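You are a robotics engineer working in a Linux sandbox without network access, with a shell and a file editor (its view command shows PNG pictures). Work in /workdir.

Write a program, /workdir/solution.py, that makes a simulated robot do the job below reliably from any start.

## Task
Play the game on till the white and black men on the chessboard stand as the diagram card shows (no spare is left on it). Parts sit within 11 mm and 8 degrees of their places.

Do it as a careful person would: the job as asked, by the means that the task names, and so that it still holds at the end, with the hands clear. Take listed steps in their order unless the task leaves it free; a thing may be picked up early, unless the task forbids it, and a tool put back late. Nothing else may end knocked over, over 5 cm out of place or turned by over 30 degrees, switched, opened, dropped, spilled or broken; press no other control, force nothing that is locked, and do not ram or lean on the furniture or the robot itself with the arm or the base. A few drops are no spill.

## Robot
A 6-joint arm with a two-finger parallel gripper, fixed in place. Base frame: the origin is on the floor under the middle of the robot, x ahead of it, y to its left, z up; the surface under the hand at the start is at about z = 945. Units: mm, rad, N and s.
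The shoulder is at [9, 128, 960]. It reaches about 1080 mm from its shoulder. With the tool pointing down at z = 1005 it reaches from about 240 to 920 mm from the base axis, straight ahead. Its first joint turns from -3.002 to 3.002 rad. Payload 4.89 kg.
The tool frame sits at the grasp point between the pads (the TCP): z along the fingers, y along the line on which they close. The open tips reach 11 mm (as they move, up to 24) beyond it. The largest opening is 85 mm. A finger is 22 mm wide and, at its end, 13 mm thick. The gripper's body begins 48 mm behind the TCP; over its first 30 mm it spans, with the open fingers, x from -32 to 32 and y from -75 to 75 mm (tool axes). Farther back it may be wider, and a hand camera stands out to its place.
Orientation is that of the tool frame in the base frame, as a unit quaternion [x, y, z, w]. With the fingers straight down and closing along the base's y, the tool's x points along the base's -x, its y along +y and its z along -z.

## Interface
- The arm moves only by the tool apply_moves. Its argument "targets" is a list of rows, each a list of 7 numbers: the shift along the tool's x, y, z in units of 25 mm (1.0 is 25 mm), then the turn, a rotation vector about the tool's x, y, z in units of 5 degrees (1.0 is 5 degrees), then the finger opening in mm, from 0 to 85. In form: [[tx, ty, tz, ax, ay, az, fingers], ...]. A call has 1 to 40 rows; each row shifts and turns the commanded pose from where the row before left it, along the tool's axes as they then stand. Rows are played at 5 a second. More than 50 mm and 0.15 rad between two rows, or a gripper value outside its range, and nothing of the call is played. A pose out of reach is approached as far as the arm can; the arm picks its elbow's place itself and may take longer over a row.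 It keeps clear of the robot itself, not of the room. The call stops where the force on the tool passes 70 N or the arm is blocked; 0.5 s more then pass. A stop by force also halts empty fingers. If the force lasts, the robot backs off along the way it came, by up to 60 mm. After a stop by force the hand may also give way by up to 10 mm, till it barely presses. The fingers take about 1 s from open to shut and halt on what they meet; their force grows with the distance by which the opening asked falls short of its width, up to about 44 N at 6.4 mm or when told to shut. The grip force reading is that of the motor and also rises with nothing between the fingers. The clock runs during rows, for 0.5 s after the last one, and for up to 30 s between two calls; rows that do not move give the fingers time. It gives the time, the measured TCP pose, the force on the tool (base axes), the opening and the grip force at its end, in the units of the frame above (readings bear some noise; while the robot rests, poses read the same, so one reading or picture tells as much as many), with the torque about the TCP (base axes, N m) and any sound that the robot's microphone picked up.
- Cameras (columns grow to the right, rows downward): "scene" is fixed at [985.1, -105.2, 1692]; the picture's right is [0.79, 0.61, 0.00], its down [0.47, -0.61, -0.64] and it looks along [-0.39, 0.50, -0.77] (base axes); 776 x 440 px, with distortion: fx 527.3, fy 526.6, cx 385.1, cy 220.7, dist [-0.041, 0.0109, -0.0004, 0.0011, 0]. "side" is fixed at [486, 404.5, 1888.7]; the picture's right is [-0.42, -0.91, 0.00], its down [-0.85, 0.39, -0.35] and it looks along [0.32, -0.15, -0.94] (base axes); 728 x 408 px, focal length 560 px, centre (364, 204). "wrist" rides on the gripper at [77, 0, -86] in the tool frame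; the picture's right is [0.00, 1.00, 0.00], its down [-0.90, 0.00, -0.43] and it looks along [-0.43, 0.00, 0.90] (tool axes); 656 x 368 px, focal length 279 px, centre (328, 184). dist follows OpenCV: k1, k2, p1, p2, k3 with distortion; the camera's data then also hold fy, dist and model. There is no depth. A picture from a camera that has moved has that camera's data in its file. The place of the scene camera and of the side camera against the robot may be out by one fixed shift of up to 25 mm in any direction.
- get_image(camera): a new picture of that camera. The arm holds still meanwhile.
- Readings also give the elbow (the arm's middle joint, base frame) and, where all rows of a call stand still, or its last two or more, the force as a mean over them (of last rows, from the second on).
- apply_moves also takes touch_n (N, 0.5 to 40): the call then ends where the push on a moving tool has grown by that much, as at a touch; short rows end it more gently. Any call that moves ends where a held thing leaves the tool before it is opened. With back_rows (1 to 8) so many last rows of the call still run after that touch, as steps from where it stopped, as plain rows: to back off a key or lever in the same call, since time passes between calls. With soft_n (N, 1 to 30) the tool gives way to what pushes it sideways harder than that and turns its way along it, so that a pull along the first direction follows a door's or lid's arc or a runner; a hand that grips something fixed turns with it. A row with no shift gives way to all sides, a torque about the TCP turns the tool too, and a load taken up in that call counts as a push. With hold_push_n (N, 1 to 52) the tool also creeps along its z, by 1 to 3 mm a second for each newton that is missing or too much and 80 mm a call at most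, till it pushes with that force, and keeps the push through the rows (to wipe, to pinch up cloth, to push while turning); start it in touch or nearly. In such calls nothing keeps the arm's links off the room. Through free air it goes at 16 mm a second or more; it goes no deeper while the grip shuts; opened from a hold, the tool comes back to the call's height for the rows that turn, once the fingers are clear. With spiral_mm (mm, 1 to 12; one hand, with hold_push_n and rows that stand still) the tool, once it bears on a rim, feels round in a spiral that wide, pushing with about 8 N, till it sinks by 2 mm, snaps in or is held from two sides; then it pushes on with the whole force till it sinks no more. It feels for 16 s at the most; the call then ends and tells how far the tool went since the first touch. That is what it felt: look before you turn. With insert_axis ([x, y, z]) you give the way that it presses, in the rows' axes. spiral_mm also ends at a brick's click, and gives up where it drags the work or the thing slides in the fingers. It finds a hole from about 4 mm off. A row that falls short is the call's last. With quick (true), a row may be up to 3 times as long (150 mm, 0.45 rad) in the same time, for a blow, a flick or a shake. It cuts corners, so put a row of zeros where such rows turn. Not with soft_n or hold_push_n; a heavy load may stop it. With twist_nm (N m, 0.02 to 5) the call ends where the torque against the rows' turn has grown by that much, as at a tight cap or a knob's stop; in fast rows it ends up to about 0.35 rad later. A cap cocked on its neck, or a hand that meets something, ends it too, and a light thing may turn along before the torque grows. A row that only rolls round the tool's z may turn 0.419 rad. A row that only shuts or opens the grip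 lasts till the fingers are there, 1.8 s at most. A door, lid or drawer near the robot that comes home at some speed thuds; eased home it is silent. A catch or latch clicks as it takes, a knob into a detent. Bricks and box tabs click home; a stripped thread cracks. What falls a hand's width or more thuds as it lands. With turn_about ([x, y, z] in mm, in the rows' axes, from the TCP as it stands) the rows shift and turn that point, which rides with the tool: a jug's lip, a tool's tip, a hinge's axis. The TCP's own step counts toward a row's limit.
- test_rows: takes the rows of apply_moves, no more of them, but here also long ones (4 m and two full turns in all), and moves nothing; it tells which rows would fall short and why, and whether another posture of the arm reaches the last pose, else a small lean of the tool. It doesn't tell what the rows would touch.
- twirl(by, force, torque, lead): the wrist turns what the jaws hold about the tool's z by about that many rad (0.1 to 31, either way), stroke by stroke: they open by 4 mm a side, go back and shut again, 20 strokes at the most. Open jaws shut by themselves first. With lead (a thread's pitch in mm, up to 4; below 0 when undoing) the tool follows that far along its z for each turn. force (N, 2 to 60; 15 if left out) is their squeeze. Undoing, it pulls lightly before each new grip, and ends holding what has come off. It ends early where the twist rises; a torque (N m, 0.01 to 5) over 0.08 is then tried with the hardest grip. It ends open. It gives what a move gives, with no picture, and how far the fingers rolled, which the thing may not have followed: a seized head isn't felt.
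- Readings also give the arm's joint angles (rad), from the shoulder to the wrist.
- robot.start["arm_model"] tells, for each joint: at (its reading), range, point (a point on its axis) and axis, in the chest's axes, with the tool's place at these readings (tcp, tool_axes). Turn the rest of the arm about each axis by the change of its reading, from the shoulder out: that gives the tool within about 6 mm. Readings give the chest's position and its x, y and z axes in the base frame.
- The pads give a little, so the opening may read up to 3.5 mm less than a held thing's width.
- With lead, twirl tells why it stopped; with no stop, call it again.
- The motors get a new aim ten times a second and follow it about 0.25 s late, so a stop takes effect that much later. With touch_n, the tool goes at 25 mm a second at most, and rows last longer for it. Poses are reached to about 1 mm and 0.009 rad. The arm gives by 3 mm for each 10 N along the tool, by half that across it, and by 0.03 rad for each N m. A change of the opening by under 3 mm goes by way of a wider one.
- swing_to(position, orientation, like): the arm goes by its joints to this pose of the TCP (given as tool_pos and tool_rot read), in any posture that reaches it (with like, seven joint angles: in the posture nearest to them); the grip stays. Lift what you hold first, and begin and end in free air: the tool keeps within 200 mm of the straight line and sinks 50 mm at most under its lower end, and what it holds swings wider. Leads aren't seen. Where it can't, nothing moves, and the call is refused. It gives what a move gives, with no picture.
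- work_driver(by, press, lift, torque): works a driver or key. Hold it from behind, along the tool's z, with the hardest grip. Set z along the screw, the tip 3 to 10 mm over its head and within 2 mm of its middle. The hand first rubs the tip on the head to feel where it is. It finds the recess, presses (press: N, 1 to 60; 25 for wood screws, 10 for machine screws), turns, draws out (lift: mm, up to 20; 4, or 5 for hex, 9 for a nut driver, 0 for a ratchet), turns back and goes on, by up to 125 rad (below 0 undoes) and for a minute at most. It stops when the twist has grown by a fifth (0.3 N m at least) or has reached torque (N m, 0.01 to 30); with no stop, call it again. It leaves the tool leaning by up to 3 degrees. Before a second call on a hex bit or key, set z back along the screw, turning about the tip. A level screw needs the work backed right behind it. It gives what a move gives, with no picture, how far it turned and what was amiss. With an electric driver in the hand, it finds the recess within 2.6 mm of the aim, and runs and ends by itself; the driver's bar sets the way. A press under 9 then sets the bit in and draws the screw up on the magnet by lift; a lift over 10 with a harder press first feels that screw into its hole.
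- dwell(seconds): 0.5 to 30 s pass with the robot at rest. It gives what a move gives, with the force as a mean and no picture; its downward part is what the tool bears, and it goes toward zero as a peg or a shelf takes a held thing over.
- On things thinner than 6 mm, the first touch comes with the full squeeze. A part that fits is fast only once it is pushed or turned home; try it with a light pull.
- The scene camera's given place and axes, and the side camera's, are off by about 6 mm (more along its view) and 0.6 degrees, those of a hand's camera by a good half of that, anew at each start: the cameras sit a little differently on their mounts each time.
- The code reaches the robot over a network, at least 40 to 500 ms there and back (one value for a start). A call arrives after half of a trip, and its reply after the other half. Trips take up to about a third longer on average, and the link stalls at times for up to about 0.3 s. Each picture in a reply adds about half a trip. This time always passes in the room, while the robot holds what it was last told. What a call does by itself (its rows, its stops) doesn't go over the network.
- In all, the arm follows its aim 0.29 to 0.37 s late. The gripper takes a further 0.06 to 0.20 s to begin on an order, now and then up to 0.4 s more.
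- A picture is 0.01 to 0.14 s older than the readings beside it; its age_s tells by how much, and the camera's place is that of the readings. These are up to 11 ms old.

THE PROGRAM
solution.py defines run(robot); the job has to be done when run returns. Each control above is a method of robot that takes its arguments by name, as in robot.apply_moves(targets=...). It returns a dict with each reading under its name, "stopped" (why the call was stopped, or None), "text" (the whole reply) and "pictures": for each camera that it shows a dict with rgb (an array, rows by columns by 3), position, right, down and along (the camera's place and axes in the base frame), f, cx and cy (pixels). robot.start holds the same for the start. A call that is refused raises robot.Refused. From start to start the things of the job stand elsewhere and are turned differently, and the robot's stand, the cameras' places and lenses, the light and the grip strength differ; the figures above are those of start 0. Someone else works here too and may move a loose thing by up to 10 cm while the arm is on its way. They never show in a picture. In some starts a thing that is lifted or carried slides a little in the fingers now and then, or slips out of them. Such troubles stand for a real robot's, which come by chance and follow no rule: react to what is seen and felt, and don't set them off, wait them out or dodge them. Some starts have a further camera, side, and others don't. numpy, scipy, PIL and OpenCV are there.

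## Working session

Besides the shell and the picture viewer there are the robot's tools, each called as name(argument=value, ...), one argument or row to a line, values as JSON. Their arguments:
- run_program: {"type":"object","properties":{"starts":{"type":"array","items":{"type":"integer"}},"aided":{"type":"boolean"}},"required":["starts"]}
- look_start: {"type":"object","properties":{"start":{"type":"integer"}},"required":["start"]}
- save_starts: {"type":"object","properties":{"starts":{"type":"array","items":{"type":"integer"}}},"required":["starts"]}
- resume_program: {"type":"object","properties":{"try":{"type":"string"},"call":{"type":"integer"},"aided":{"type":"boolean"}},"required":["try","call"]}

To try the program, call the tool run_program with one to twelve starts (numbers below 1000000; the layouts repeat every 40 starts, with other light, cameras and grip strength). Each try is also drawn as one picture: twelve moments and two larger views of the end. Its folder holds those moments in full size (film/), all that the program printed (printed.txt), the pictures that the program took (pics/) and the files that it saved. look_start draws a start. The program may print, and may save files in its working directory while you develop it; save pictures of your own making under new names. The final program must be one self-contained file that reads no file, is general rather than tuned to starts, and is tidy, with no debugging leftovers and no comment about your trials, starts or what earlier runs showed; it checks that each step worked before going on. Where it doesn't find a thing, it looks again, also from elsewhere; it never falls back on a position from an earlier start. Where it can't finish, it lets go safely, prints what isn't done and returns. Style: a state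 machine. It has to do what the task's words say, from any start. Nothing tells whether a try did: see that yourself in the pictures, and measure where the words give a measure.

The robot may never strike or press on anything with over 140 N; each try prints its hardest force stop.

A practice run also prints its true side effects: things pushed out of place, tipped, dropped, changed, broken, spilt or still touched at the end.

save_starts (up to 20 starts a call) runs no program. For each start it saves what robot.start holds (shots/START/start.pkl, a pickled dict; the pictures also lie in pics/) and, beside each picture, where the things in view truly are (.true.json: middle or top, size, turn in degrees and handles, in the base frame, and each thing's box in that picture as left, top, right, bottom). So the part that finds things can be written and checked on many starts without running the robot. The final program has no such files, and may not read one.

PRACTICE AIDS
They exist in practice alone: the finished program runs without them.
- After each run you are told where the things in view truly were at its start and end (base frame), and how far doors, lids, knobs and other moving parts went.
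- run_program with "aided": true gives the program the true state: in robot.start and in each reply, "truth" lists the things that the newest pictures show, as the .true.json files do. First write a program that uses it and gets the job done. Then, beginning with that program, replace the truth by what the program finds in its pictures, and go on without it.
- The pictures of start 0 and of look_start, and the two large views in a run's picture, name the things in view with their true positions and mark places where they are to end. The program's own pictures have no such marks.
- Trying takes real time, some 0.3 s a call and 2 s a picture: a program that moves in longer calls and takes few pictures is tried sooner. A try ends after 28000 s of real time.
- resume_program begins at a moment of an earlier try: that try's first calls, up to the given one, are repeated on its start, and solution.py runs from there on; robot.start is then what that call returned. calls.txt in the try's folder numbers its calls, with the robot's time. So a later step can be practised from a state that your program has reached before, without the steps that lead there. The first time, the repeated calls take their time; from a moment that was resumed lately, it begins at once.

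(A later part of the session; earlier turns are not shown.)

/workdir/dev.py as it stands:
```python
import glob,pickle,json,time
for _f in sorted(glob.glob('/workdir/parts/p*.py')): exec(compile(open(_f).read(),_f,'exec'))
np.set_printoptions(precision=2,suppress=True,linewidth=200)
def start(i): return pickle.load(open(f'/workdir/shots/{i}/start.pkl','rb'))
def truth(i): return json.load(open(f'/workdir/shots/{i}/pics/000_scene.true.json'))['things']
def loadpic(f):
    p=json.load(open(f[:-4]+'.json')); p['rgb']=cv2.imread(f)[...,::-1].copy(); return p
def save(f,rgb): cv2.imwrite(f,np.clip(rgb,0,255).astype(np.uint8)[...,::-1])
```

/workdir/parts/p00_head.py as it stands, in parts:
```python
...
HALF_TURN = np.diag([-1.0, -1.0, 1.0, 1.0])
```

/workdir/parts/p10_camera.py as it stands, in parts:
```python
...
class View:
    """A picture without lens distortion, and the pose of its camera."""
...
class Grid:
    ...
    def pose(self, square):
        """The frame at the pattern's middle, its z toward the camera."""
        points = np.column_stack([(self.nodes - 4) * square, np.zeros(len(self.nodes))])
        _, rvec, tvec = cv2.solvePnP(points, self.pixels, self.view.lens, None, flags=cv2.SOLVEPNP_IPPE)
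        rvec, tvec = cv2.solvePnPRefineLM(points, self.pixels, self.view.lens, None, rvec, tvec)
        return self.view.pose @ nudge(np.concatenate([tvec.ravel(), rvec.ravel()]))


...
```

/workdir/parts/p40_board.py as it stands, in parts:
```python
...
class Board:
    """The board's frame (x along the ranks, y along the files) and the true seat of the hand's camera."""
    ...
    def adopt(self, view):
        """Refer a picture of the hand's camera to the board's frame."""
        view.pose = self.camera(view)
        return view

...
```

run_program(
  starts=[0,19,10,21,27],
  aided=true,
)

```text
start 0: the program ran to its end; ended at 46 s after 16 calls; force stops 0; side effects: none; picture: runs/008_start0/film.png
truly, at the start (base frame, mm): chess rook middle [552.0, 254.0, 999.0], turned -163.0 degrees; chess knight middle [579.0, 230.0, 1001.0], turned 105.0 degrees; chess bishop middle [609.0, 200.0, 1002.0], turned 136.0 degrees; chess queen middle [637.0, 174.0, 1006.0], turned -141.0 degrees; chess king middle [665.0, 147.0, 1011.0], turned -92.0 degrees; chess bishop middle [693.0, 119.0, 1002.0], turned 36.0 degrees; chess rook middle [749.0, 65.0, 999.0], turned -115.0 degrees; chess pawn middle [580.0, 284.0, 993.0], turned -119.0 degrees; chess pawn middle [608.0, 255.0, 993.0], turned 139.0 degrees; chess pawn middle [636.0, 228.0, 993.0], turned -47.0 degrees; chess pawn middle [722.0, 146.0, 993.0], turned 146.0 degrees; chess pawn middle [747.0, 120.0, 993.0], turned 45.0 degrees; chess pawn middle [777.0, 92.0, 993.0], turned -180.0 degrees; chess knight middle [749.0, 174.0, 1001.0], turned 15.0 degrees; chess pawn middle [719.0, 257.0, 993.0], turned -71.0 degrees; chess pawn middle [747.0, 229.0, 993.0], turned 13.0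 degrees
truly, at the end (base frame, mm): chess rook middle [552.0, 254.0, 999.0], turned -163.0 degrees; chess knight middle [579.0, 230.0, 1001.0], turned 105.0 degrees; chess bishop middle [609.0, 200.0, 1002.0], turned 136.0 degrees; chess queen middle [637.0, 174.0, 1006.0], turned -141.0 degrees; chess king middle [665.0, 147.0, 1011.0], turned -92.0 degrees; chess bishop middle [693.0, 119.0, 1002.0], turned 36.0 degrees; chess rook middle [749.0, 65.0, 999.0], turned -115.0 degrees; chess pawn middle [580.0, 284.0, 993.0], turned -119.0 degrees; chess pawn middle [608.0, 255.0, 993.0], turned 139.0 degrees; chess pawn middle [636.0, 228.0, 993.0], turned -47.0 degrees; chess pawn middle [722.0, 146.0, 993.0], turned 146.0 degrees; chess pawn middle [747.0, 120.0, 993.0], turned 45.0 degrees; chess pawn middle [777.0, 92.0, 993.0], turned -180.0 degrees; chess knight middle [749.0, 174.0, 1001.0], turned 15.0 degrees; chess pawn middle [719.0, 257.0, 993.0], turned -71.0 degrees; chess pawn middle [747.0, 229.0, 993.0], turned 13.0 degrees

start 19: the program ran to its end; ended at 41 s after 16 calls; force stops 0; side effects: none; picture: runs/008_start19/film.png
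truly, at the start (base frame, mm): chess rook middle [446.0, 148.0, 999.0], turned -163.0 degrees; chess knight middle [473.0, 124.0, 1001.0], turned 105.0 degrees; chess bishop middle [503.0, 94.0, 1002.0], turned 136.0 degrees; chess queen middle [530.0, 68.0, 1006.0], turned -141.0 degrees; chess king middle [558.0, 41.0, 1011.0], turned -92.0 degrees; chess bishop middle [587.0, 13.0, 1002.0], turned 36.0 degrees; chess rook middle [643.0, -41.0, 999.0], turned -115.0 degrees; chess pawn middle [474.0, 178.0, 993.0], turned -119.0 degrees; chess pawn middle [502.0, 149.0, 993.0], turned 139.0 degrees; chess pawn middle [530.0, 122.0, 993.0], turned -47.0 degrees; chess pawn middle [616.0, 40.0, 993.0], turned 146.0 degrees; chess pawn middle [641.0, 14.0, 993.0], turned 45.0 degrees; chess pawn middle [670.0, -14.0, 993.0], turned -180.0 degrees; chess knight middle [643.0, 68.0, 1001.0], turned 15.0 degrees; chess pawn middle [613.0, 151.0, 993.0], turned -71.0 degrees; chess pawn middle [641.0, 123.0, 993.0], turned 13.0 degrees
truly, at the end (base frame, mm): chess rook middle [446.0, 148.0, 999.0], turned -163.0 degrees; chess knight middle [473.0, 124.0, 1001.0], turned 105.0 degrees; chess bishop middle [503.0, 94.0, 1002.0], turned 136.0 degrees; chess queen middle [530.0, 68.0, 1006.0], turned -141.0 degrees; chess king middle [558.0, 41.0, 1011.0], turned -92.0 degrees; chess bishop middle [587.0, 13.0, 1002.0], turned 36.0 degrees; chess rook middle [643.0, -41.0, 999.0], turned -115.0 degrees; chess pawn middle [474.0, 178.0, 993.0], turned -119.0 degrees; chess pawn middle [502.0, 149.0, 993.0], turned 139.0 degrees; chess pawn middle [530.0, 122.0, 993.0], turned -47.0 degrees; chess pawn middle [616.0, 40.0, 993.0], turned 146.0 degrees; chess pawn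 middle [641.0, 14.0, 993.0], turned 45.0 degrees; chess pawn middle [670.0, -14.0, 993.0], turned -180.0 degrees; chess knight middle [643.0, 68.0, 1001.0], turned 15.0 degrees; chess pawn middle [613.0, 151.0, 993.0], turned -71.0 degrees; chess pawn middle [641.0, 123.0, 993.0], turned 13.0 degrees

start 10: the program ran to its end; ended at 41 s after 16 calls; force stops 0; side effects: none; picture: runs/008_start10/film.png
truly, at the start (base frame, mm): chess rook middle [517.0, 78.0, 999.0], turned -163.0 degrees; chess knight middle [543.0, 53.0, 1001.0], turned 105.0 degrees; chess bishop middle [574.0, 23.0, 1002.0], turned 136.0 degrees; chess queen middle [601.0, -3.0, 1006.0], turned -141.0 degrees; chess king middle [629.0, -29.0, 1011.0], turned -92.0 degrees; chess bishop middle [658.0, -58.0, 1002.0], turned 36.0 degrees; chess rook middle [713.0, -111.0, 999.0], turned -115.0 degrees; chess pawn middle [544.0, 107.0, 993.0], turned -119.0 degrees; chess pawn middle [573.0, 78.0, 993.0], turned 139.0 degrees; chess pawn middle [601.0, 52.0, 993.0], turned -47.0 degrees; chess pawn middle [686.0, -31.0, 993.0], turned 146.0 degrees; chess pawn middle [712.0, -57.0, 993.0], turned 45.0 degrees; chess pawn middle [741.0, -84.0, 993.0], turned -180.0 degrees; chess knight middle [714.0, -2.0, 1001.0], turned 15.0 degrees; chess pawn middle [684.0, 81.0, 993.0], turned -71.0 degrees; chess pawn middle [711.0, 53.0, 993.0], turned 13.0 degrees
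truly, at the end (base frame, mm): chess rook middle [517.0, 78.0, 999.0], turned -163.0 degrees; chess knight middle [543.0, 53.0, 1001.0], turned 105.0 degrees; chess bishop middle [574.0, 23.0, 1002.0], turned 136.0 degrees; chess queen middle [601.0, -3.0, 1006.0], turned -141.0 degrees; chess king middle [629.0, -29.0, 1011.0], turned -92.0 degrees; chess bishop middle [658.0, -58.0, 1002.0], turned 36.0 degrees; chess rook middle [713.0, -111.0, 999.0], turned -115.0 degrees; chess pawn middle [544.0, 107.0, 993.0], turned -119.0 degrees; chess pawn middle [573.0, 78.0, 993.0], turned 139.0 degrees; chess pawn middle [601.0, 52.0, 993.0], turned -47.0 degrees; chess pawn middle [686.0, -31.0, 993.0], turned 146.0 degrees; chess pawn middle [712.0, -57.0, 993.0], turned 45.0 degrees; chess pawn middle [741.0, -84.0, 993.0], turned -180.0 degrees; chess knight middle [714.0, -2.0, 1001.0], turned 15.0 degrees; chess pawn middle [684.0, 81.0, 993.0], turned -71.0 degrees; chess pawn middle [711.0, 53.0, 993.0], turned 13.0 degrees

start 21: the program ran to its end; ended at 44 s after 16 calls; force stops 0; side effects: none; picture: runs/008_start21/film.png
truly, at the start (base frame, mm): chess rook middle [481.0, 325.0, 999.0], turned -163.0 degrees; chess knight middle [508.0, 301.0, 1001.0], turned 105.0 degrees; chess bishop middle [539.0, 271.0, 1002.0], turned 136.0 degrees; chess queen middle [566.0, 245.0, 1006.0], turned -141.0 degrees; chess king middle [594.0, 218.0, 1011.0], turned -92.0 degrees; chess bishop middle [622.0, 190.0, 1002.0], turned 36.0 degrees; chess rook middle [678.0, 136.0, 999.0], turned -115.0 degrees; chess pawn middle [509.0, 355.0, 993.0], turned -119.0 degrees; chess pawn middle [538.0, 326.0, 993.0], turned 139.0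 degrees; chess pawn middle [565.0, 299.0, 993.0], turned -47.0 degrees; chess pawn middle [651.0, 217.0, 993.0], turned 146.0 degrees; chess pawn middle [677.0, 191.0, 993.0], turned 45.0 degrees; chess pawn middle [706.0, 163.0, 993.0], turned -180.0 degrees; chess knight middle [678.0, 245.0, 1001.0], turned 15.0 degrees; chess pawn middle [649.0, 328.0, 993.0], turned -71.0 degrees; chess pawn middle [676.0, 300.0, 993.0], turned 13.0 degrees
truly, at the end (base frame, mm): chess rook middle [481.0, 325.0, 999.0], turned -163.0 degrees; chess knight middle [508.0, 301.0, 1001.0], turned 105.0 degrees; chess bishop middle [539.0, 271.0, 1002.0], turned 136.0 degrees; chess queen middle [566.0, 245.0, 1006.0], turned -141.0 degrees; chess king middle [594.0, 218.0, 1011.0], turned -92.0 degrees; chess bishop middle [622.0, 190.0, 1002.0], turned 36.0 degrees; chess rook middle [678.0, 136.0, 999.0], turned -115.0 degrees; chess pawn middle [509.0, 355.0, 993.0], turned -119.0 degrees; chess pawn middle [538.0, 326.0, 993.0], turned 139.0 degrees; chess pawn middle [565.0, 299.0, 993.0], turned -47.0 degrees; chess pawn middle [651.0, 217.0, 993.0], turned 146.0 degrees; chess pawn middle [677.0, 191.0, 993.0], turned 45.0 degrees; chess pawn middle [706.0, 163.0, 993.0], turned -180.0 degrees; chess knight middle [678.0, 245.0, 1001.0], turned 15.0 degrees; chess pawn middle [649.0, 328.0, 993.0], turned -71.0 degrees; chess pawn middle [676.0, 300.0, 993.0], turned 13.0 degrees

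start 27: the program ran to its end; ended at 46 s after 16 calls; force stops 0; side effects: none; picture: runs/008_start27/film.png
truly, at the start (base frame, mm): chess rook middle [517.0, 78.0, 999.0], turned -163.0 degrees; chess knight middle [543.0, 53.0, 1001.0], turned 105.0 degrees; chess bishop middle [574.0, 23.0, 1002.0], turned 136.0 degrees; chess queen middle [601.0, -3.0, 1006.0], turned -141.0 degrees; chess king middle [629.0, -29.0, 1011.0], turned -92.0 degrees; chess bishop middle [658.0, -58.0, 1002.0], turned 36.0 degrees; chess rook middle [713.0, -112.0, 999.0], turned -115.0 degrees; chess pawn middle [544.0, 107.0, 993.0], turned -119.0 degrees; chess pawn middle [573.0, 78.0, 993.0], turned 139.0 degrees; chess pawn middle [601.0, 52.0, 993.0], turned -47.0 degrees; chess pawn middle [686.0, -31.0, 993.0], turned 146.0 degrees; chess pawn middle [712.0, -57.0, 993.0], turned 45.0 degrees; chess pawn middle [741.0, -84.0, 993.0], turned -180.0 degrees; chess knight middle [714.0, -2.0, 1001.0], turned 15.0 degrees; chess pawn middle [684.0, 81.0, 993.0], turned -71.0 degrees; chess pawn middle [711.0, 52.0, 993.0], turned 13.0 degrees
truly, at the end (base frame, mm): chess rook middle [517.0, 78.0, 999.0], turned -163.0 degrees; chess knight middle [543.0, 53.0, 1001.0], turned 105.0 degrees; chess bishop middle [574.0, 23.0, 1002.0], turned 136.0 degrees; chess queen middle [601.0, -3.0, 1006.0], turned -141.0 degrees; chess king middle [629.0, -29.0, 1011.0], turned -92.0 degrees; chess bishop middle [658.0, -58.0, 1002.0], turned 36.0 degrees; chess rook middle [713.0, -112.0, 999.0], turned -115.0 degrees; chess pawn middle [544.0, 107.0, 993.0], turned -119.0 degrees; chess pawn middle [573.0, 78.0, 993.0], turned 139.0 degrees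; chess pawn middle [601.0, 52.0, 993.0], turned -47.0 degrees; chess pawn middle [686.0, -31.0, 993.0], turned 146.0 degrees; chess pawn middle [712.0, -57.0, 993.0], turned 45.0 degrees; chess pawn middle [741.0, -84.0, 993.0], turned -180.0 degrees; chess knight middle [714.0, -2.0, 1001.0], turned 15.0 degrees; chess pawn middle [684.0, 81.0, 993.0], turned -71.0 degrees; chess pawn middle [711.0, 52.0, 993.0], turned 13.0 degrees
```

```bash
cd /workdir; cat runs/008_start0/out.txt; for s in 19 10 21 27; do grep -E "miss|unreach" runs/008_start$s/out.txt; grep -o "err.*\] [0-9.]* " runs/008_start$s/out.txt | tr -s ' ' | tr '\n' ' ' | sed 's/err//g'; echo; done; cat >> dev.py <<'E'
def mkview(d):
    v=View.__new__(View); v.__dict__.update(d); v.rgb=v.rgb.astype(np.float32); return v
def survey(s,run='008'):
    log,bp,seat=pickle.load(open(f'/workdir/runs/{run}_start{s}/log.pkl','rb'))
    b=Board(bp); b.seat=seat
    if b.pose[0,0]<0: b.pose=b.pose@HALF_TURN
    return b,{n:b.adopt(mkview(d)) for n,d in log}
E
python3 - <<'E'
from dev import *
b,V=survey(19); ims=[v.rgb for v in V.values()]
b,V=survey(10); ims.append(V['c250'].rgb)
save('v/a.png',np.vstack([np.hstack(ims[i:i+3]) for i in (0,3,6)]))
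E
```

```text
b0 lean 3 low 242 err [ 1.07 -0.23  1.02] 0.19 [ 0.16  0.65  0.    0.42  0.96  1.59 -0.16]
b1 lean 0 low 202 err [ 0.06 -0.28 -0.27] 0.12 [0.27 0.7  0.   0.49 1.19 1.57 1.24]
b2 lean 0 low 144 err [-0.29 -0.15 -0.42] 0.27 [ 0.15  0.35  0.    1.26  1.87  1.52 -0.17]
b3 lean 0 low 202 err [-0.76 -0.33 -0.37] 0.16 [ 0.09  0.65  0.    0.57  1.22  1.57 -1.47]
b4 lean 0 low 193 err [-0.22 -0.53  0.24] 0.34 [ 0.11  0.67  0.    0.57  1.23  1.58 -2.49]
b5 lean 0 low 181 err [-0.42  0.65  0.38] 0.38 [0.14 0.8  0.   0.31 0.76 1.51 0.14]
miss 0.09422300158493613 [746.9  257.65 963.67] -43.969398027178116 [ 0.57 -0.54  5.52] [47, 42, 33, 44, 40, 42]
c330 lean 3 low 330 err [-0.73  0.73 -0.35] 0.25 [ 0.33  0.71  0.    0.46  1.86  1.28 -0.35]
[ 906.79  626.75 1175.41]
c250 lean 6 low 293 err [-1.67 -1.29 -0.65] 0.35 [ 0.36  0.87  0.    0.31  1.93  1.28 -0.33]
[ 906.57  626.55 1175.63]
miss 0.07741186206712314 [640.43 152.   963.33] -44.03999088340999 [3.16 4.46 4.05] [47, 42, 34, 45, 42, 43]
 [-0.31 -0.1 0.07] 0.2   [-0.43 0.52 0.08] 0.19   [-0.13 0.25 0.52] 0.15   [ 0.06 -0.09 0.28] 0.27   [-0.36 -0.16 -0.2 ] 0.24   [-0.13 -0.12 -0.42] 0.16   [-1.08 0.01 -0.46] 0.28   [-0.58 -0.15 -0.36] 0.24  
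miss 0.0848946423586483 [710.32  81.08 963.01] 136.06571218352835 [ 0.1   1.67 -7.  ] [45, 44, 34, 45, 42, 38]
 [-0.08 0.56 -0.25] 0.15   [-0.35 -0.09 0.21] 0.28   [0.07 0.25 0.77] 0.16   [ 0. 0. -0.29] 0.17   [ 0.06 -0.48 0.04] 0.39   [-1.29 -0.17 -0.29] 0.11   [-0.97 -0.53 -0.34] 0.2   [-0.45 0.43 -0.78] 0.21  
miss 0.08997392046997277 [675.47 328.44 963.87] 136.00228146860627 [ 1.44  1.67 -2.06] [45, 41, 37, 45, 40, 44]
 [-0.03 0.02 -0.5 ] 0.3   [ 0.36 -0.46 -0.08] 0.21   [ 0.79 -0.22 -0.08] 0.26   [-0.49 -0.48 -0.48] 0.28   [ 0.53 -0.27 -0.16] 0.25   [ 0.07 0.12 -0.29] 0.23   [ 0.59 -0.92 -0.06] 0.31   [ 0.9 -0.27 -0.21] 0.2  
miss 0.08549059108975143 [711.05  81.43 962.92] 135.96984032055366 [-0.85 -0.75  1.26] [47, 44, 33, 45, 44, 39]
 [-0.08 -1.19 0.71] 0.16   [-0. 0.98 -0.28] 0.06   [-0.01 -0.29 0.62] 0.19   [ 0.08 0.19 -0.18] 0.18   [-0.04 0.49 -0.45] 0.12   [-0.37 -0.24 -0.11] 0.11   [-0.73 0.67 -0.76] 0.21   [-0.83 0.03 0.46] 0.35  
```

View /workdir/v/a.png

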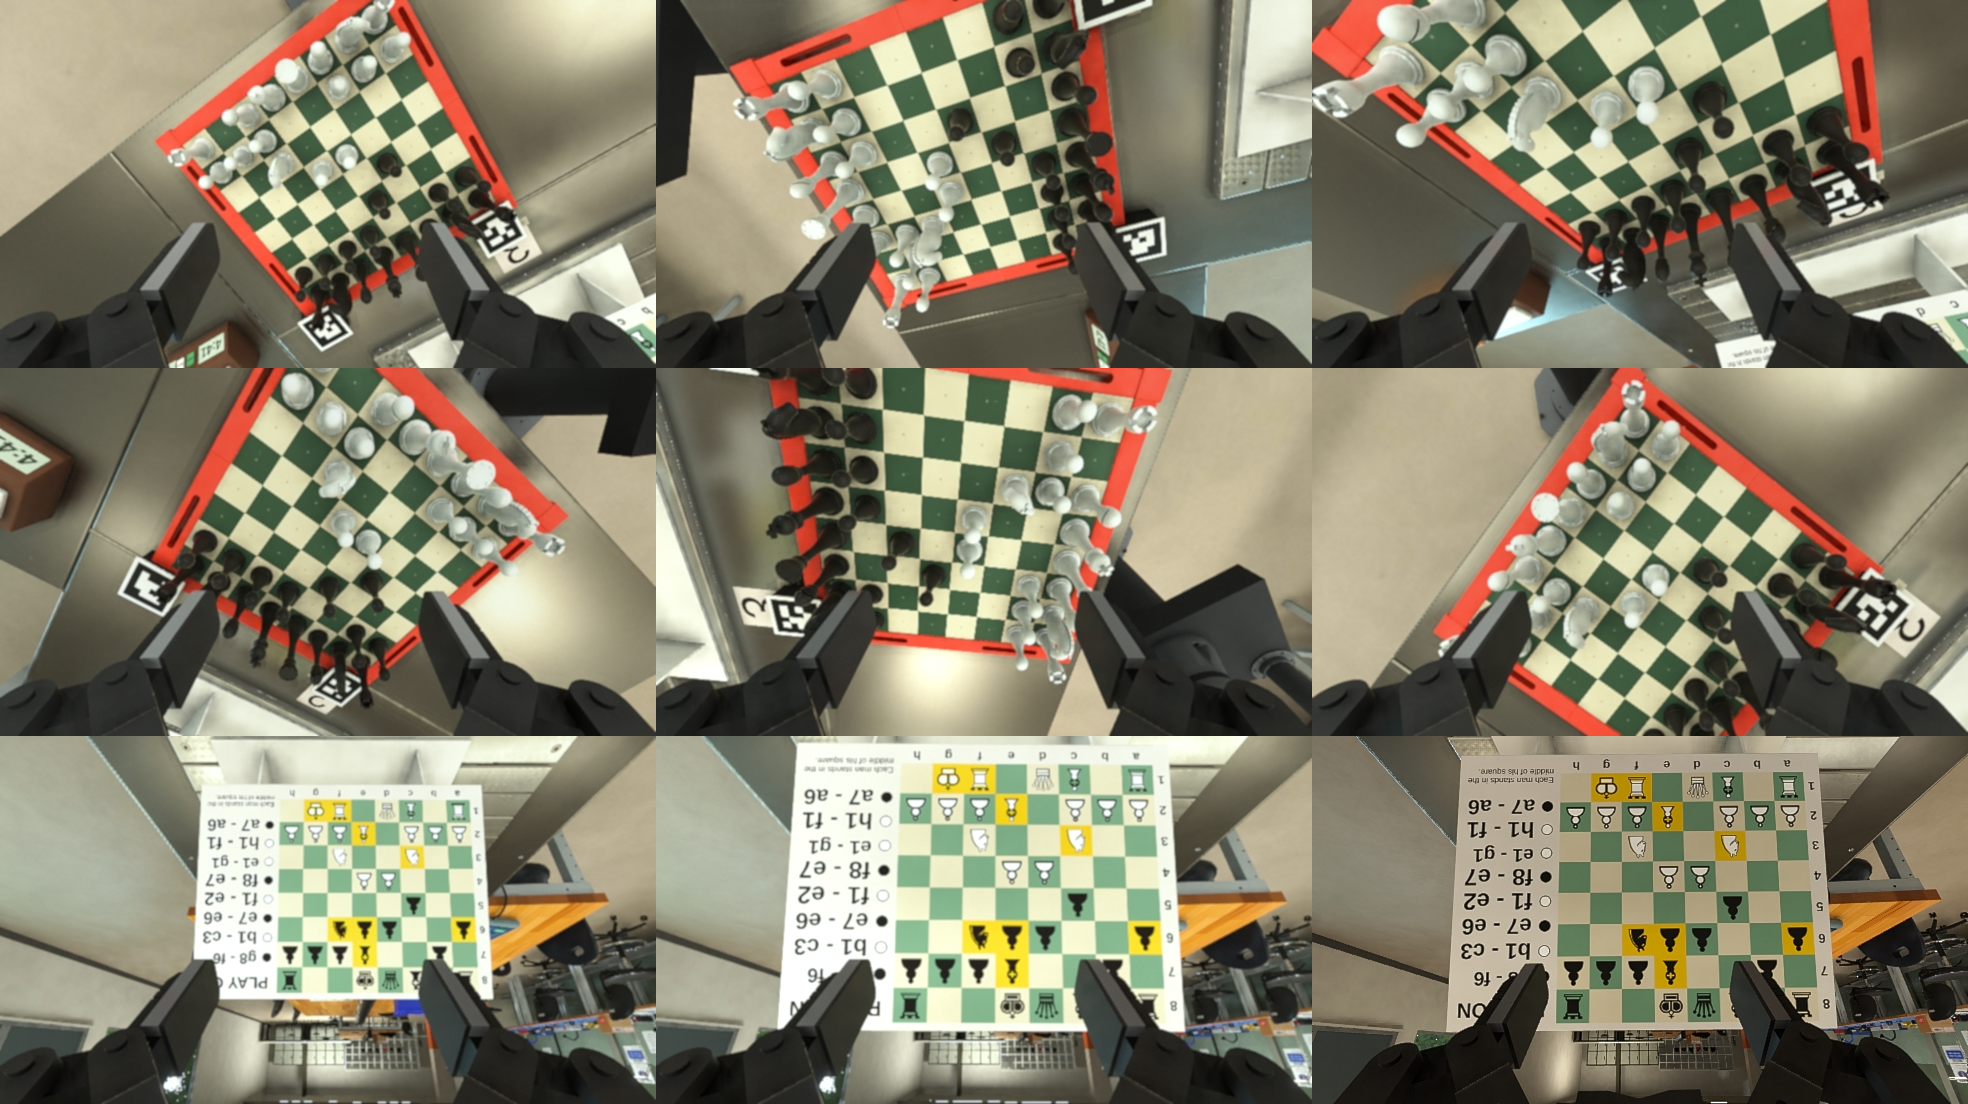

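```bash
cd /workdir && ls && cat parts/p00_head.py parts/p10_camera.py
```

```text
cal003.pkl
dev.py
mk.py
mont.py
parts
pics
runs
shots
solution.py
start0
t1.py
t2.py
t3.py
t4.py
t5.py
t6.py
v
x1.py
x2.py
x3.py
x_arm.py
import itertools

import cv2
import numpy as np
from scipy.optimize import least_squares, linear_sum_assignment
from scipy.spatial import cKDTree
from scipy.spatial.transform import Rotation


UP = np.array([0.0, 0.0, 1.0])
SQUARE = 39.05          # side of a square of the board, mm
RIM = 22.0              # width of the board's red rim, mm
CARD_SQUARE = 30.5      # side of a square of the diagram, mm
SAFE_HEIGHT = 125.0     # the hand travels at least this far above the board, mm
# Outermost points of the fingers, the body and the camera, in the tool frame.
HAND_CORNERS = np.array([(x, side * y, z) for side in (1, -1) for x, y, z in [
    (11, 14, 25), (-11, 14, 25), (11, 56, 12), (-11, 56, 12), (14, 76, -33), (-14, 76, -33),
    (100, 25, -72), (100, 25, -125), (-68, 25, -78), (-68, 25, -125)]], float)


HALF_TURN = np.diag([-1.0, -1.0, 1.0, 1.0])
# ---------------------------------------------------------------- geometry

def unit(v):
    return np.asarray(v, float) / np.linalg.norm(v)


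def frame(rotation, origin):
    """The 4 x 4 matrix of a frame with these axes (columns) and this origin."""
    pose = np.eye(4)
    pose[:3, :3], pose[:3, 3] = rotation, origin
    return pose


def turn(axis, degrees):
    return Rotation.from_euler(axis, degrees, degrees=True).as_matrix()


def nudge(six):
    """A frame from a shift (mm) and a rotation vector (rad)."""
    return frame(Rotation.from_rotvec(six[3:]).as_matrix(), six[:3])


def carry(pose, points):
    return np.asarray(points, float) @ pose[:3, :3].T + pose[:3, 3]


def angle_between(a, b):
    """The turn, in rad, that takes one frame's axes to the other's."""
    return Rotation.from_matrix(a[:3, :3].T @ b[:3, :3]).magnitude()


def warp(homography, points):
    points = np.asarray(points, float)
    out = points @ homography[:, :2].T + homography[:, 2]
    return out[..., :2] / out[..., 2:]


def sample(image, points):
    """Bilinear samples at pixel places (..., 2); the border is repeated."""
    points = np.asarray(points, np.float32)
    flat = points.reshape(-1, 2)
    padded = np.zeros((-(-len(flat) // 1024) * 1024, 2), np.float32)
    padded[:len(flat)] = flat
    out = cv2.remap(image, padded.reshape(-1, 1024, 2), None, cv2.INTER_LINEAR,
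                    borderMode=cv2.BORDER_REPLICATE)
    return out.reshape(len(padded), -1)[:len(flat)].reshape(points.shape[:-1] + image.shape[2:])


class View:
    """A picture without lens distortion, and the pose of its camera."""

    def __init__(self, picture):
        self.lens = np.array([[picture["f"], 0, picture["cx"] - 0.5],
                              [0, picture.get("fy", picture["f"]), picture["cy"] - 0.5],
                              [0, 0, 1.0]])
        rgb = np.ascontiguousarray(picture["rgb"])
        if picture.get("dist") is not None:
            rgb = cv2.undistort(rgb, self.lens, np.asarray(picture["dist"], float))
        self.rgb = rgb.astype(np.float32)
        self.size = np.array(rgb.shape[1::-1])
        axes = np.column_stack([picture[k] for k in ("right", "down", "along")])
        self.given = frame(Rotation.from_matrix(axes).as_matrix(), picture["position"])
        self.pose = self.given.copy()

    def project(self, points, pose=None):
        pose = self.pose if pose is None else pose
        local = (np.asarray(points, float) - pose[:3, 3]) @ pose[:3, :3]
        return (local[..., :2] / np.maximum(local[..., 2:], 1.0) * self.lens[[0, 1], [0, 1]]
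                + self.lens[:2, 2])

    def rays(self, pixels):
        flat = (np.asarray(pixels, float) - self.lens[:2, 2]) / self.lens[[0, 1], [0, 1]]
        return flat @ self.pose[:3, :2].T + self.pose[:3, 2]

    def on_level(self, pixels, height):
        """Where these pixels' rays meet the level plane at this height."""
        rays = self.rays(pixels)
        reach = (height - self.pose[2, 3]) / np.minimum(rays[..., 2:], -1e-3)
        return self.pose[:3, 3] + rays * reach

    def holds(self, pixels, margin=0):
        return np.all((pixels >= margin) & (pixels <= self.size - 1 - margin), axis=-1)


# ---------------------------------------------------------------- chequered grids

def find_crossings(view, sigma=1.4):
    """Pixels where four squares meet, clearest first, and the brightness curvature at each."""
    level = cv2.GaussianBlur(view.rgb[..., 0], (0, 0), sigma)
    gy, gx = np.gradient(level)
    (gxy, gxx), gyy = np.gradient(gx), np.gradient(gy, axis=0)
    saddle = np.sqrt(np.maximum(gxy ** 2 - gxx * gyy, 0)) * sigma ** 2 / (level + 15)
    rows, cols = np.nonzero((saddle == cv2.dilate(saddle, np.ones((5, 5)))) & (saddle > 0.03))
    points = np.column_stack([cols, rows]).astype(float)
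    start, slopes = points.copy(), np.dstack([gx, gy, gxx, gxy, gyy])
    if len(points) == 0:
        return points, np.zeros((0, 2, 2))
    for _ in range(4):
        x, y, xx, xy, yy = sample(slopes, points).T
        det = np.minimum(xx * yy - xy ** 2, -1e-6)
        points -= np.clip(np.column_stack([yy * x - xy * y, xx * y - xy * x]) / det[:, None], -1, 1)
    around = np.arange(16) * np.pi / 8
    ring = sample(level, points[:, None] + 2.2 * sigma * np.column_stack([np.cos(around), np.sin(around)]))
    even = (ring[:, :8] + ring[:, 8:]).std(axis=1)
    odd = np.sqrt(((ring[:, :8] - ring[:, 8:]) ** 2).mean(axis=1))
    good = ((odd < 0.35 * even) & (np.abs(xx + yy) < 0.7 * np.hypot(xx - yy, 2 * xy))
            & (np.abs(points - start).max(axis=1) < 1.6) & view.holds(points, 5))
    order = [k for k in np.argsort(-saddle[rows, cols]) if good[k]]
    return points[order], np.column_stack([xx, xy, xy, yy]).reshape(-1, 2, 2)[order]


def grow_lattice(points, bends, seed):
    """The crossings on one chequered lattice with the seed, as {(i, j): index}."""
    offsets = points - points[seed]
    lengths = np.linalg.norm(offsets, axis=1)
    opposite = (np.einsum("kab,ab->k", bends, bends[seed]) < 0) & (lengths > 6)
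    (falling, rising), axes = np.linalg.eigh(bends[seed])
    steps = []
    for side in (1, -1):
        edge = unit(axes @ [np.sqrt(rising), side * np.sqrt(-falling)])
        inline = np.nonzero(opposite & (np.abs(offsets @ edge) > 0.96 * lengths))[0]
        if len(inline) == 0:
            return {}
        steps.append(offsets[inline[np.argmin(lengths[inline])]])
    if np.linalg.det(steps) < 0:
        steps.reverse()
    if np.linalg.det(steps) < 30:
        return {}
    mapping = np.vstack([np.column_stack([*steps, points[seed]]), [0, 0, 1]])
    polarity = np.sign(steps[0] @ bends[seed] @ steps[1])
    tree, nodes = cKDTree(points), {(0, 0): seed}
    for reach in (1, 1, 1, 1, 2, 2, 2, 3):
        near = np.array(sorted({(i + a, j + b) for i, j in nodes
                                for a in range(-reach, reach + 1) for b in range(-reach, reach + 1)}))
        found = tree.query(np.nan_to_num(warp(mapping, near)))[1]
        miss = np.linalg.norm(warp(np.linalg.inv(mapping), points[found]) - near, axis=1)
        local = warp(mapping, near[:, None] + 0.1 * np.eye(2)) - warp(mapping, near[:, None])
        bend = local @ bends[found] @ local.transpose(0, 2, 1)
        cross = bend[:, 0, 1] * polarity * (1 - 2 * (near.sum(axis=1) % 2))
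        hit = (miss < (0.16 if len(nodes) < 8 else 0.08)) & (cross > 0.4 * np.linalg.norm(bend, axis=(1, 2)))
        nodes = {tuple(node): k for node, k in zip(near[hit], found[hit])}
        grid = np.column_stack([near[hit], np.ones(hit.sum())])
        if len(nodes) < 4 or np.linalg.matrix_rank(grid) < 3:
            return {}
        mapping = np.vstack([np.linalg.lstsq(grid, points[found[hit]], rcond=None)[0].T, [0, 0, 1]])
        if len(nodes) >= 8:
            fitted = cv2.findHomography(near[hit].astype(float), points[found[hit]])[0]
            mapping = mapping if fitted is None else fitted
        if abs(np.linalg.det(mapping)) < 1e-6:
            return {}
    return nodes


def log_colour(rgb):
    """Brightness and two colour differences (green - red, green - blue), on a log scale."""
    r, g, b = np.moveaxis(np.log(np.asarray(rgb, np.float32) + 12), -1, 0)
    return np.stack([g, g - r, g - b], axis=-1)


class Grid:
    """An 8 x 8 green and cream pattern in a picture. The mapping takes squares to pixels."""

    def __init__(self, view, nodes, pixels, dark, light):
        self.view, self.nodes, self.pixels, self.dark, self.light = view, nodes, pixels, dark, light
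        self.mapping = cv2.findHomography(nodes, pixels)[0]

    def turned(self):
        """The same pattern, counted from its next corner."""
        nodes = np.column_stack([self.nodes[:, 1], 8 - self.nodes[:, 0]])
        return Grid(self.view, nodes, self.pixels, self.dark, self.light)

    def pose(self, square):
        """The frame at the pattern's middle, its z toward the camera."""
        points = np.column_stack([(self.nodes - 4) * square, np.zeros(len(self.nodes))])
        _, rvec, tvec = cv2.solvePnP(points, self.pixels, self.view.lens, None, flags=cv2.SOLVEPNP_IPPE)
        rvec, tvec = cv2.solvePnPRefineLM(points, self.pixels, self.view.lens, None, rvec, tvec)
        return self.view.pose @ nudge(np.concatenate([tvec.ravel(), rvec.ravel()]))


def frame_lattice(view, nodes, pixels):
    """The Grid, with a dark first square, to which these crossings belong, or None."""
    mapping = cv2.findHomography(nodes, pixels)[0]
    if mapping is None or np.ptp(nodes, axis=0).min() < 2:
        return None
    colours = log_colour(view.rgb)
    corners = np.array([[1, 1], [-1, -1], [1, -1], [-1, 1]]) * 0.17
    beside = sample(colours, warp(mapping, nodes[:, None] + corners))
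    parity = np.floor(nodes[:, None] + corners).sum(axis=-1) % 2
    tones = [np.median(beside[parity == k], axis=0) for k in (0, 1)]
    dark = int(tones[1][0] < tones[0][0])
    if tones[dark][1] - tones[1 - dark][1] < 0.1:
        return None
    low = np.median(nodes, axis=0).astype(int) - 8
    cells = np.dstack(np.mgrid[:16, :16]) + low
    within = np.dstack(np.meshgrid(*[np.linspace(0.1, 0.9, 7)] * 2)).reshape(-1, 2)
    spots = warp(mapping, cells[:, :, None] + within)
    expected = np.array(tones)[cells.sum(axis=-1) % 2][:, :, None]
    seen, inside = sample(colours, spots), view.holds(spots)
    alike = (np.linalg.norm((seen - expected) / [0.4, 0.1, 0.1], axis=-1) < 1.2) & inside
    red = (seen[..., 1] < tones[1 - dark][1] - 0.6) & inside
    weight = np.where(cells.sum(axis=-1) % 2 == dark, 1.0, 0.4)
    merit = weight * np.minimum(alike.mean(axis=-1) + 0.1 * (~inside).mean(axis=-1), 0.3) - red.mean(axis=-1)
    totals = np.lib.stride_tricks.sliding_window_view(merit, (8, 8)).sum(axis=(2, 3))
    first = low + np.unravel_index(np.argmax(totals), totals.shape)
    nodes = nodes - first
    inner = np.all((nodes >= 1) & (nodes <= 7), axis=1)
    if inner.sum() < 9:
        return None
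    grid = Grid(view, nodes[inner][:, ::-1].copy(), pixels[inner], tones[dark], tones[1 - dark])
    if grid.mapping is None:
        return None
    return grid if first.sum() % 2 == dark else grid.turned()


def find_grids(view):
    """All green and cream chequered patterns in a picture, the best seen first."""
    points, bends = find_crossings(view)
    lattices = [grow_lattice(points, bends, seed) for seed in range(min(len(points), 80))]
    grids, used = [], set()
    for nodes in sorted(lattices, key=len, reverse=True):
        if len(nodes) >= 9 and used.isdisjoint(nodes.values()):
            grid = frame_lattice(view, np.array(list(nodes), float), points[list(nodes.values())])
            if grid is not None:
                grids.append(grid)
                used.update(nodes.values())
    return grids
```

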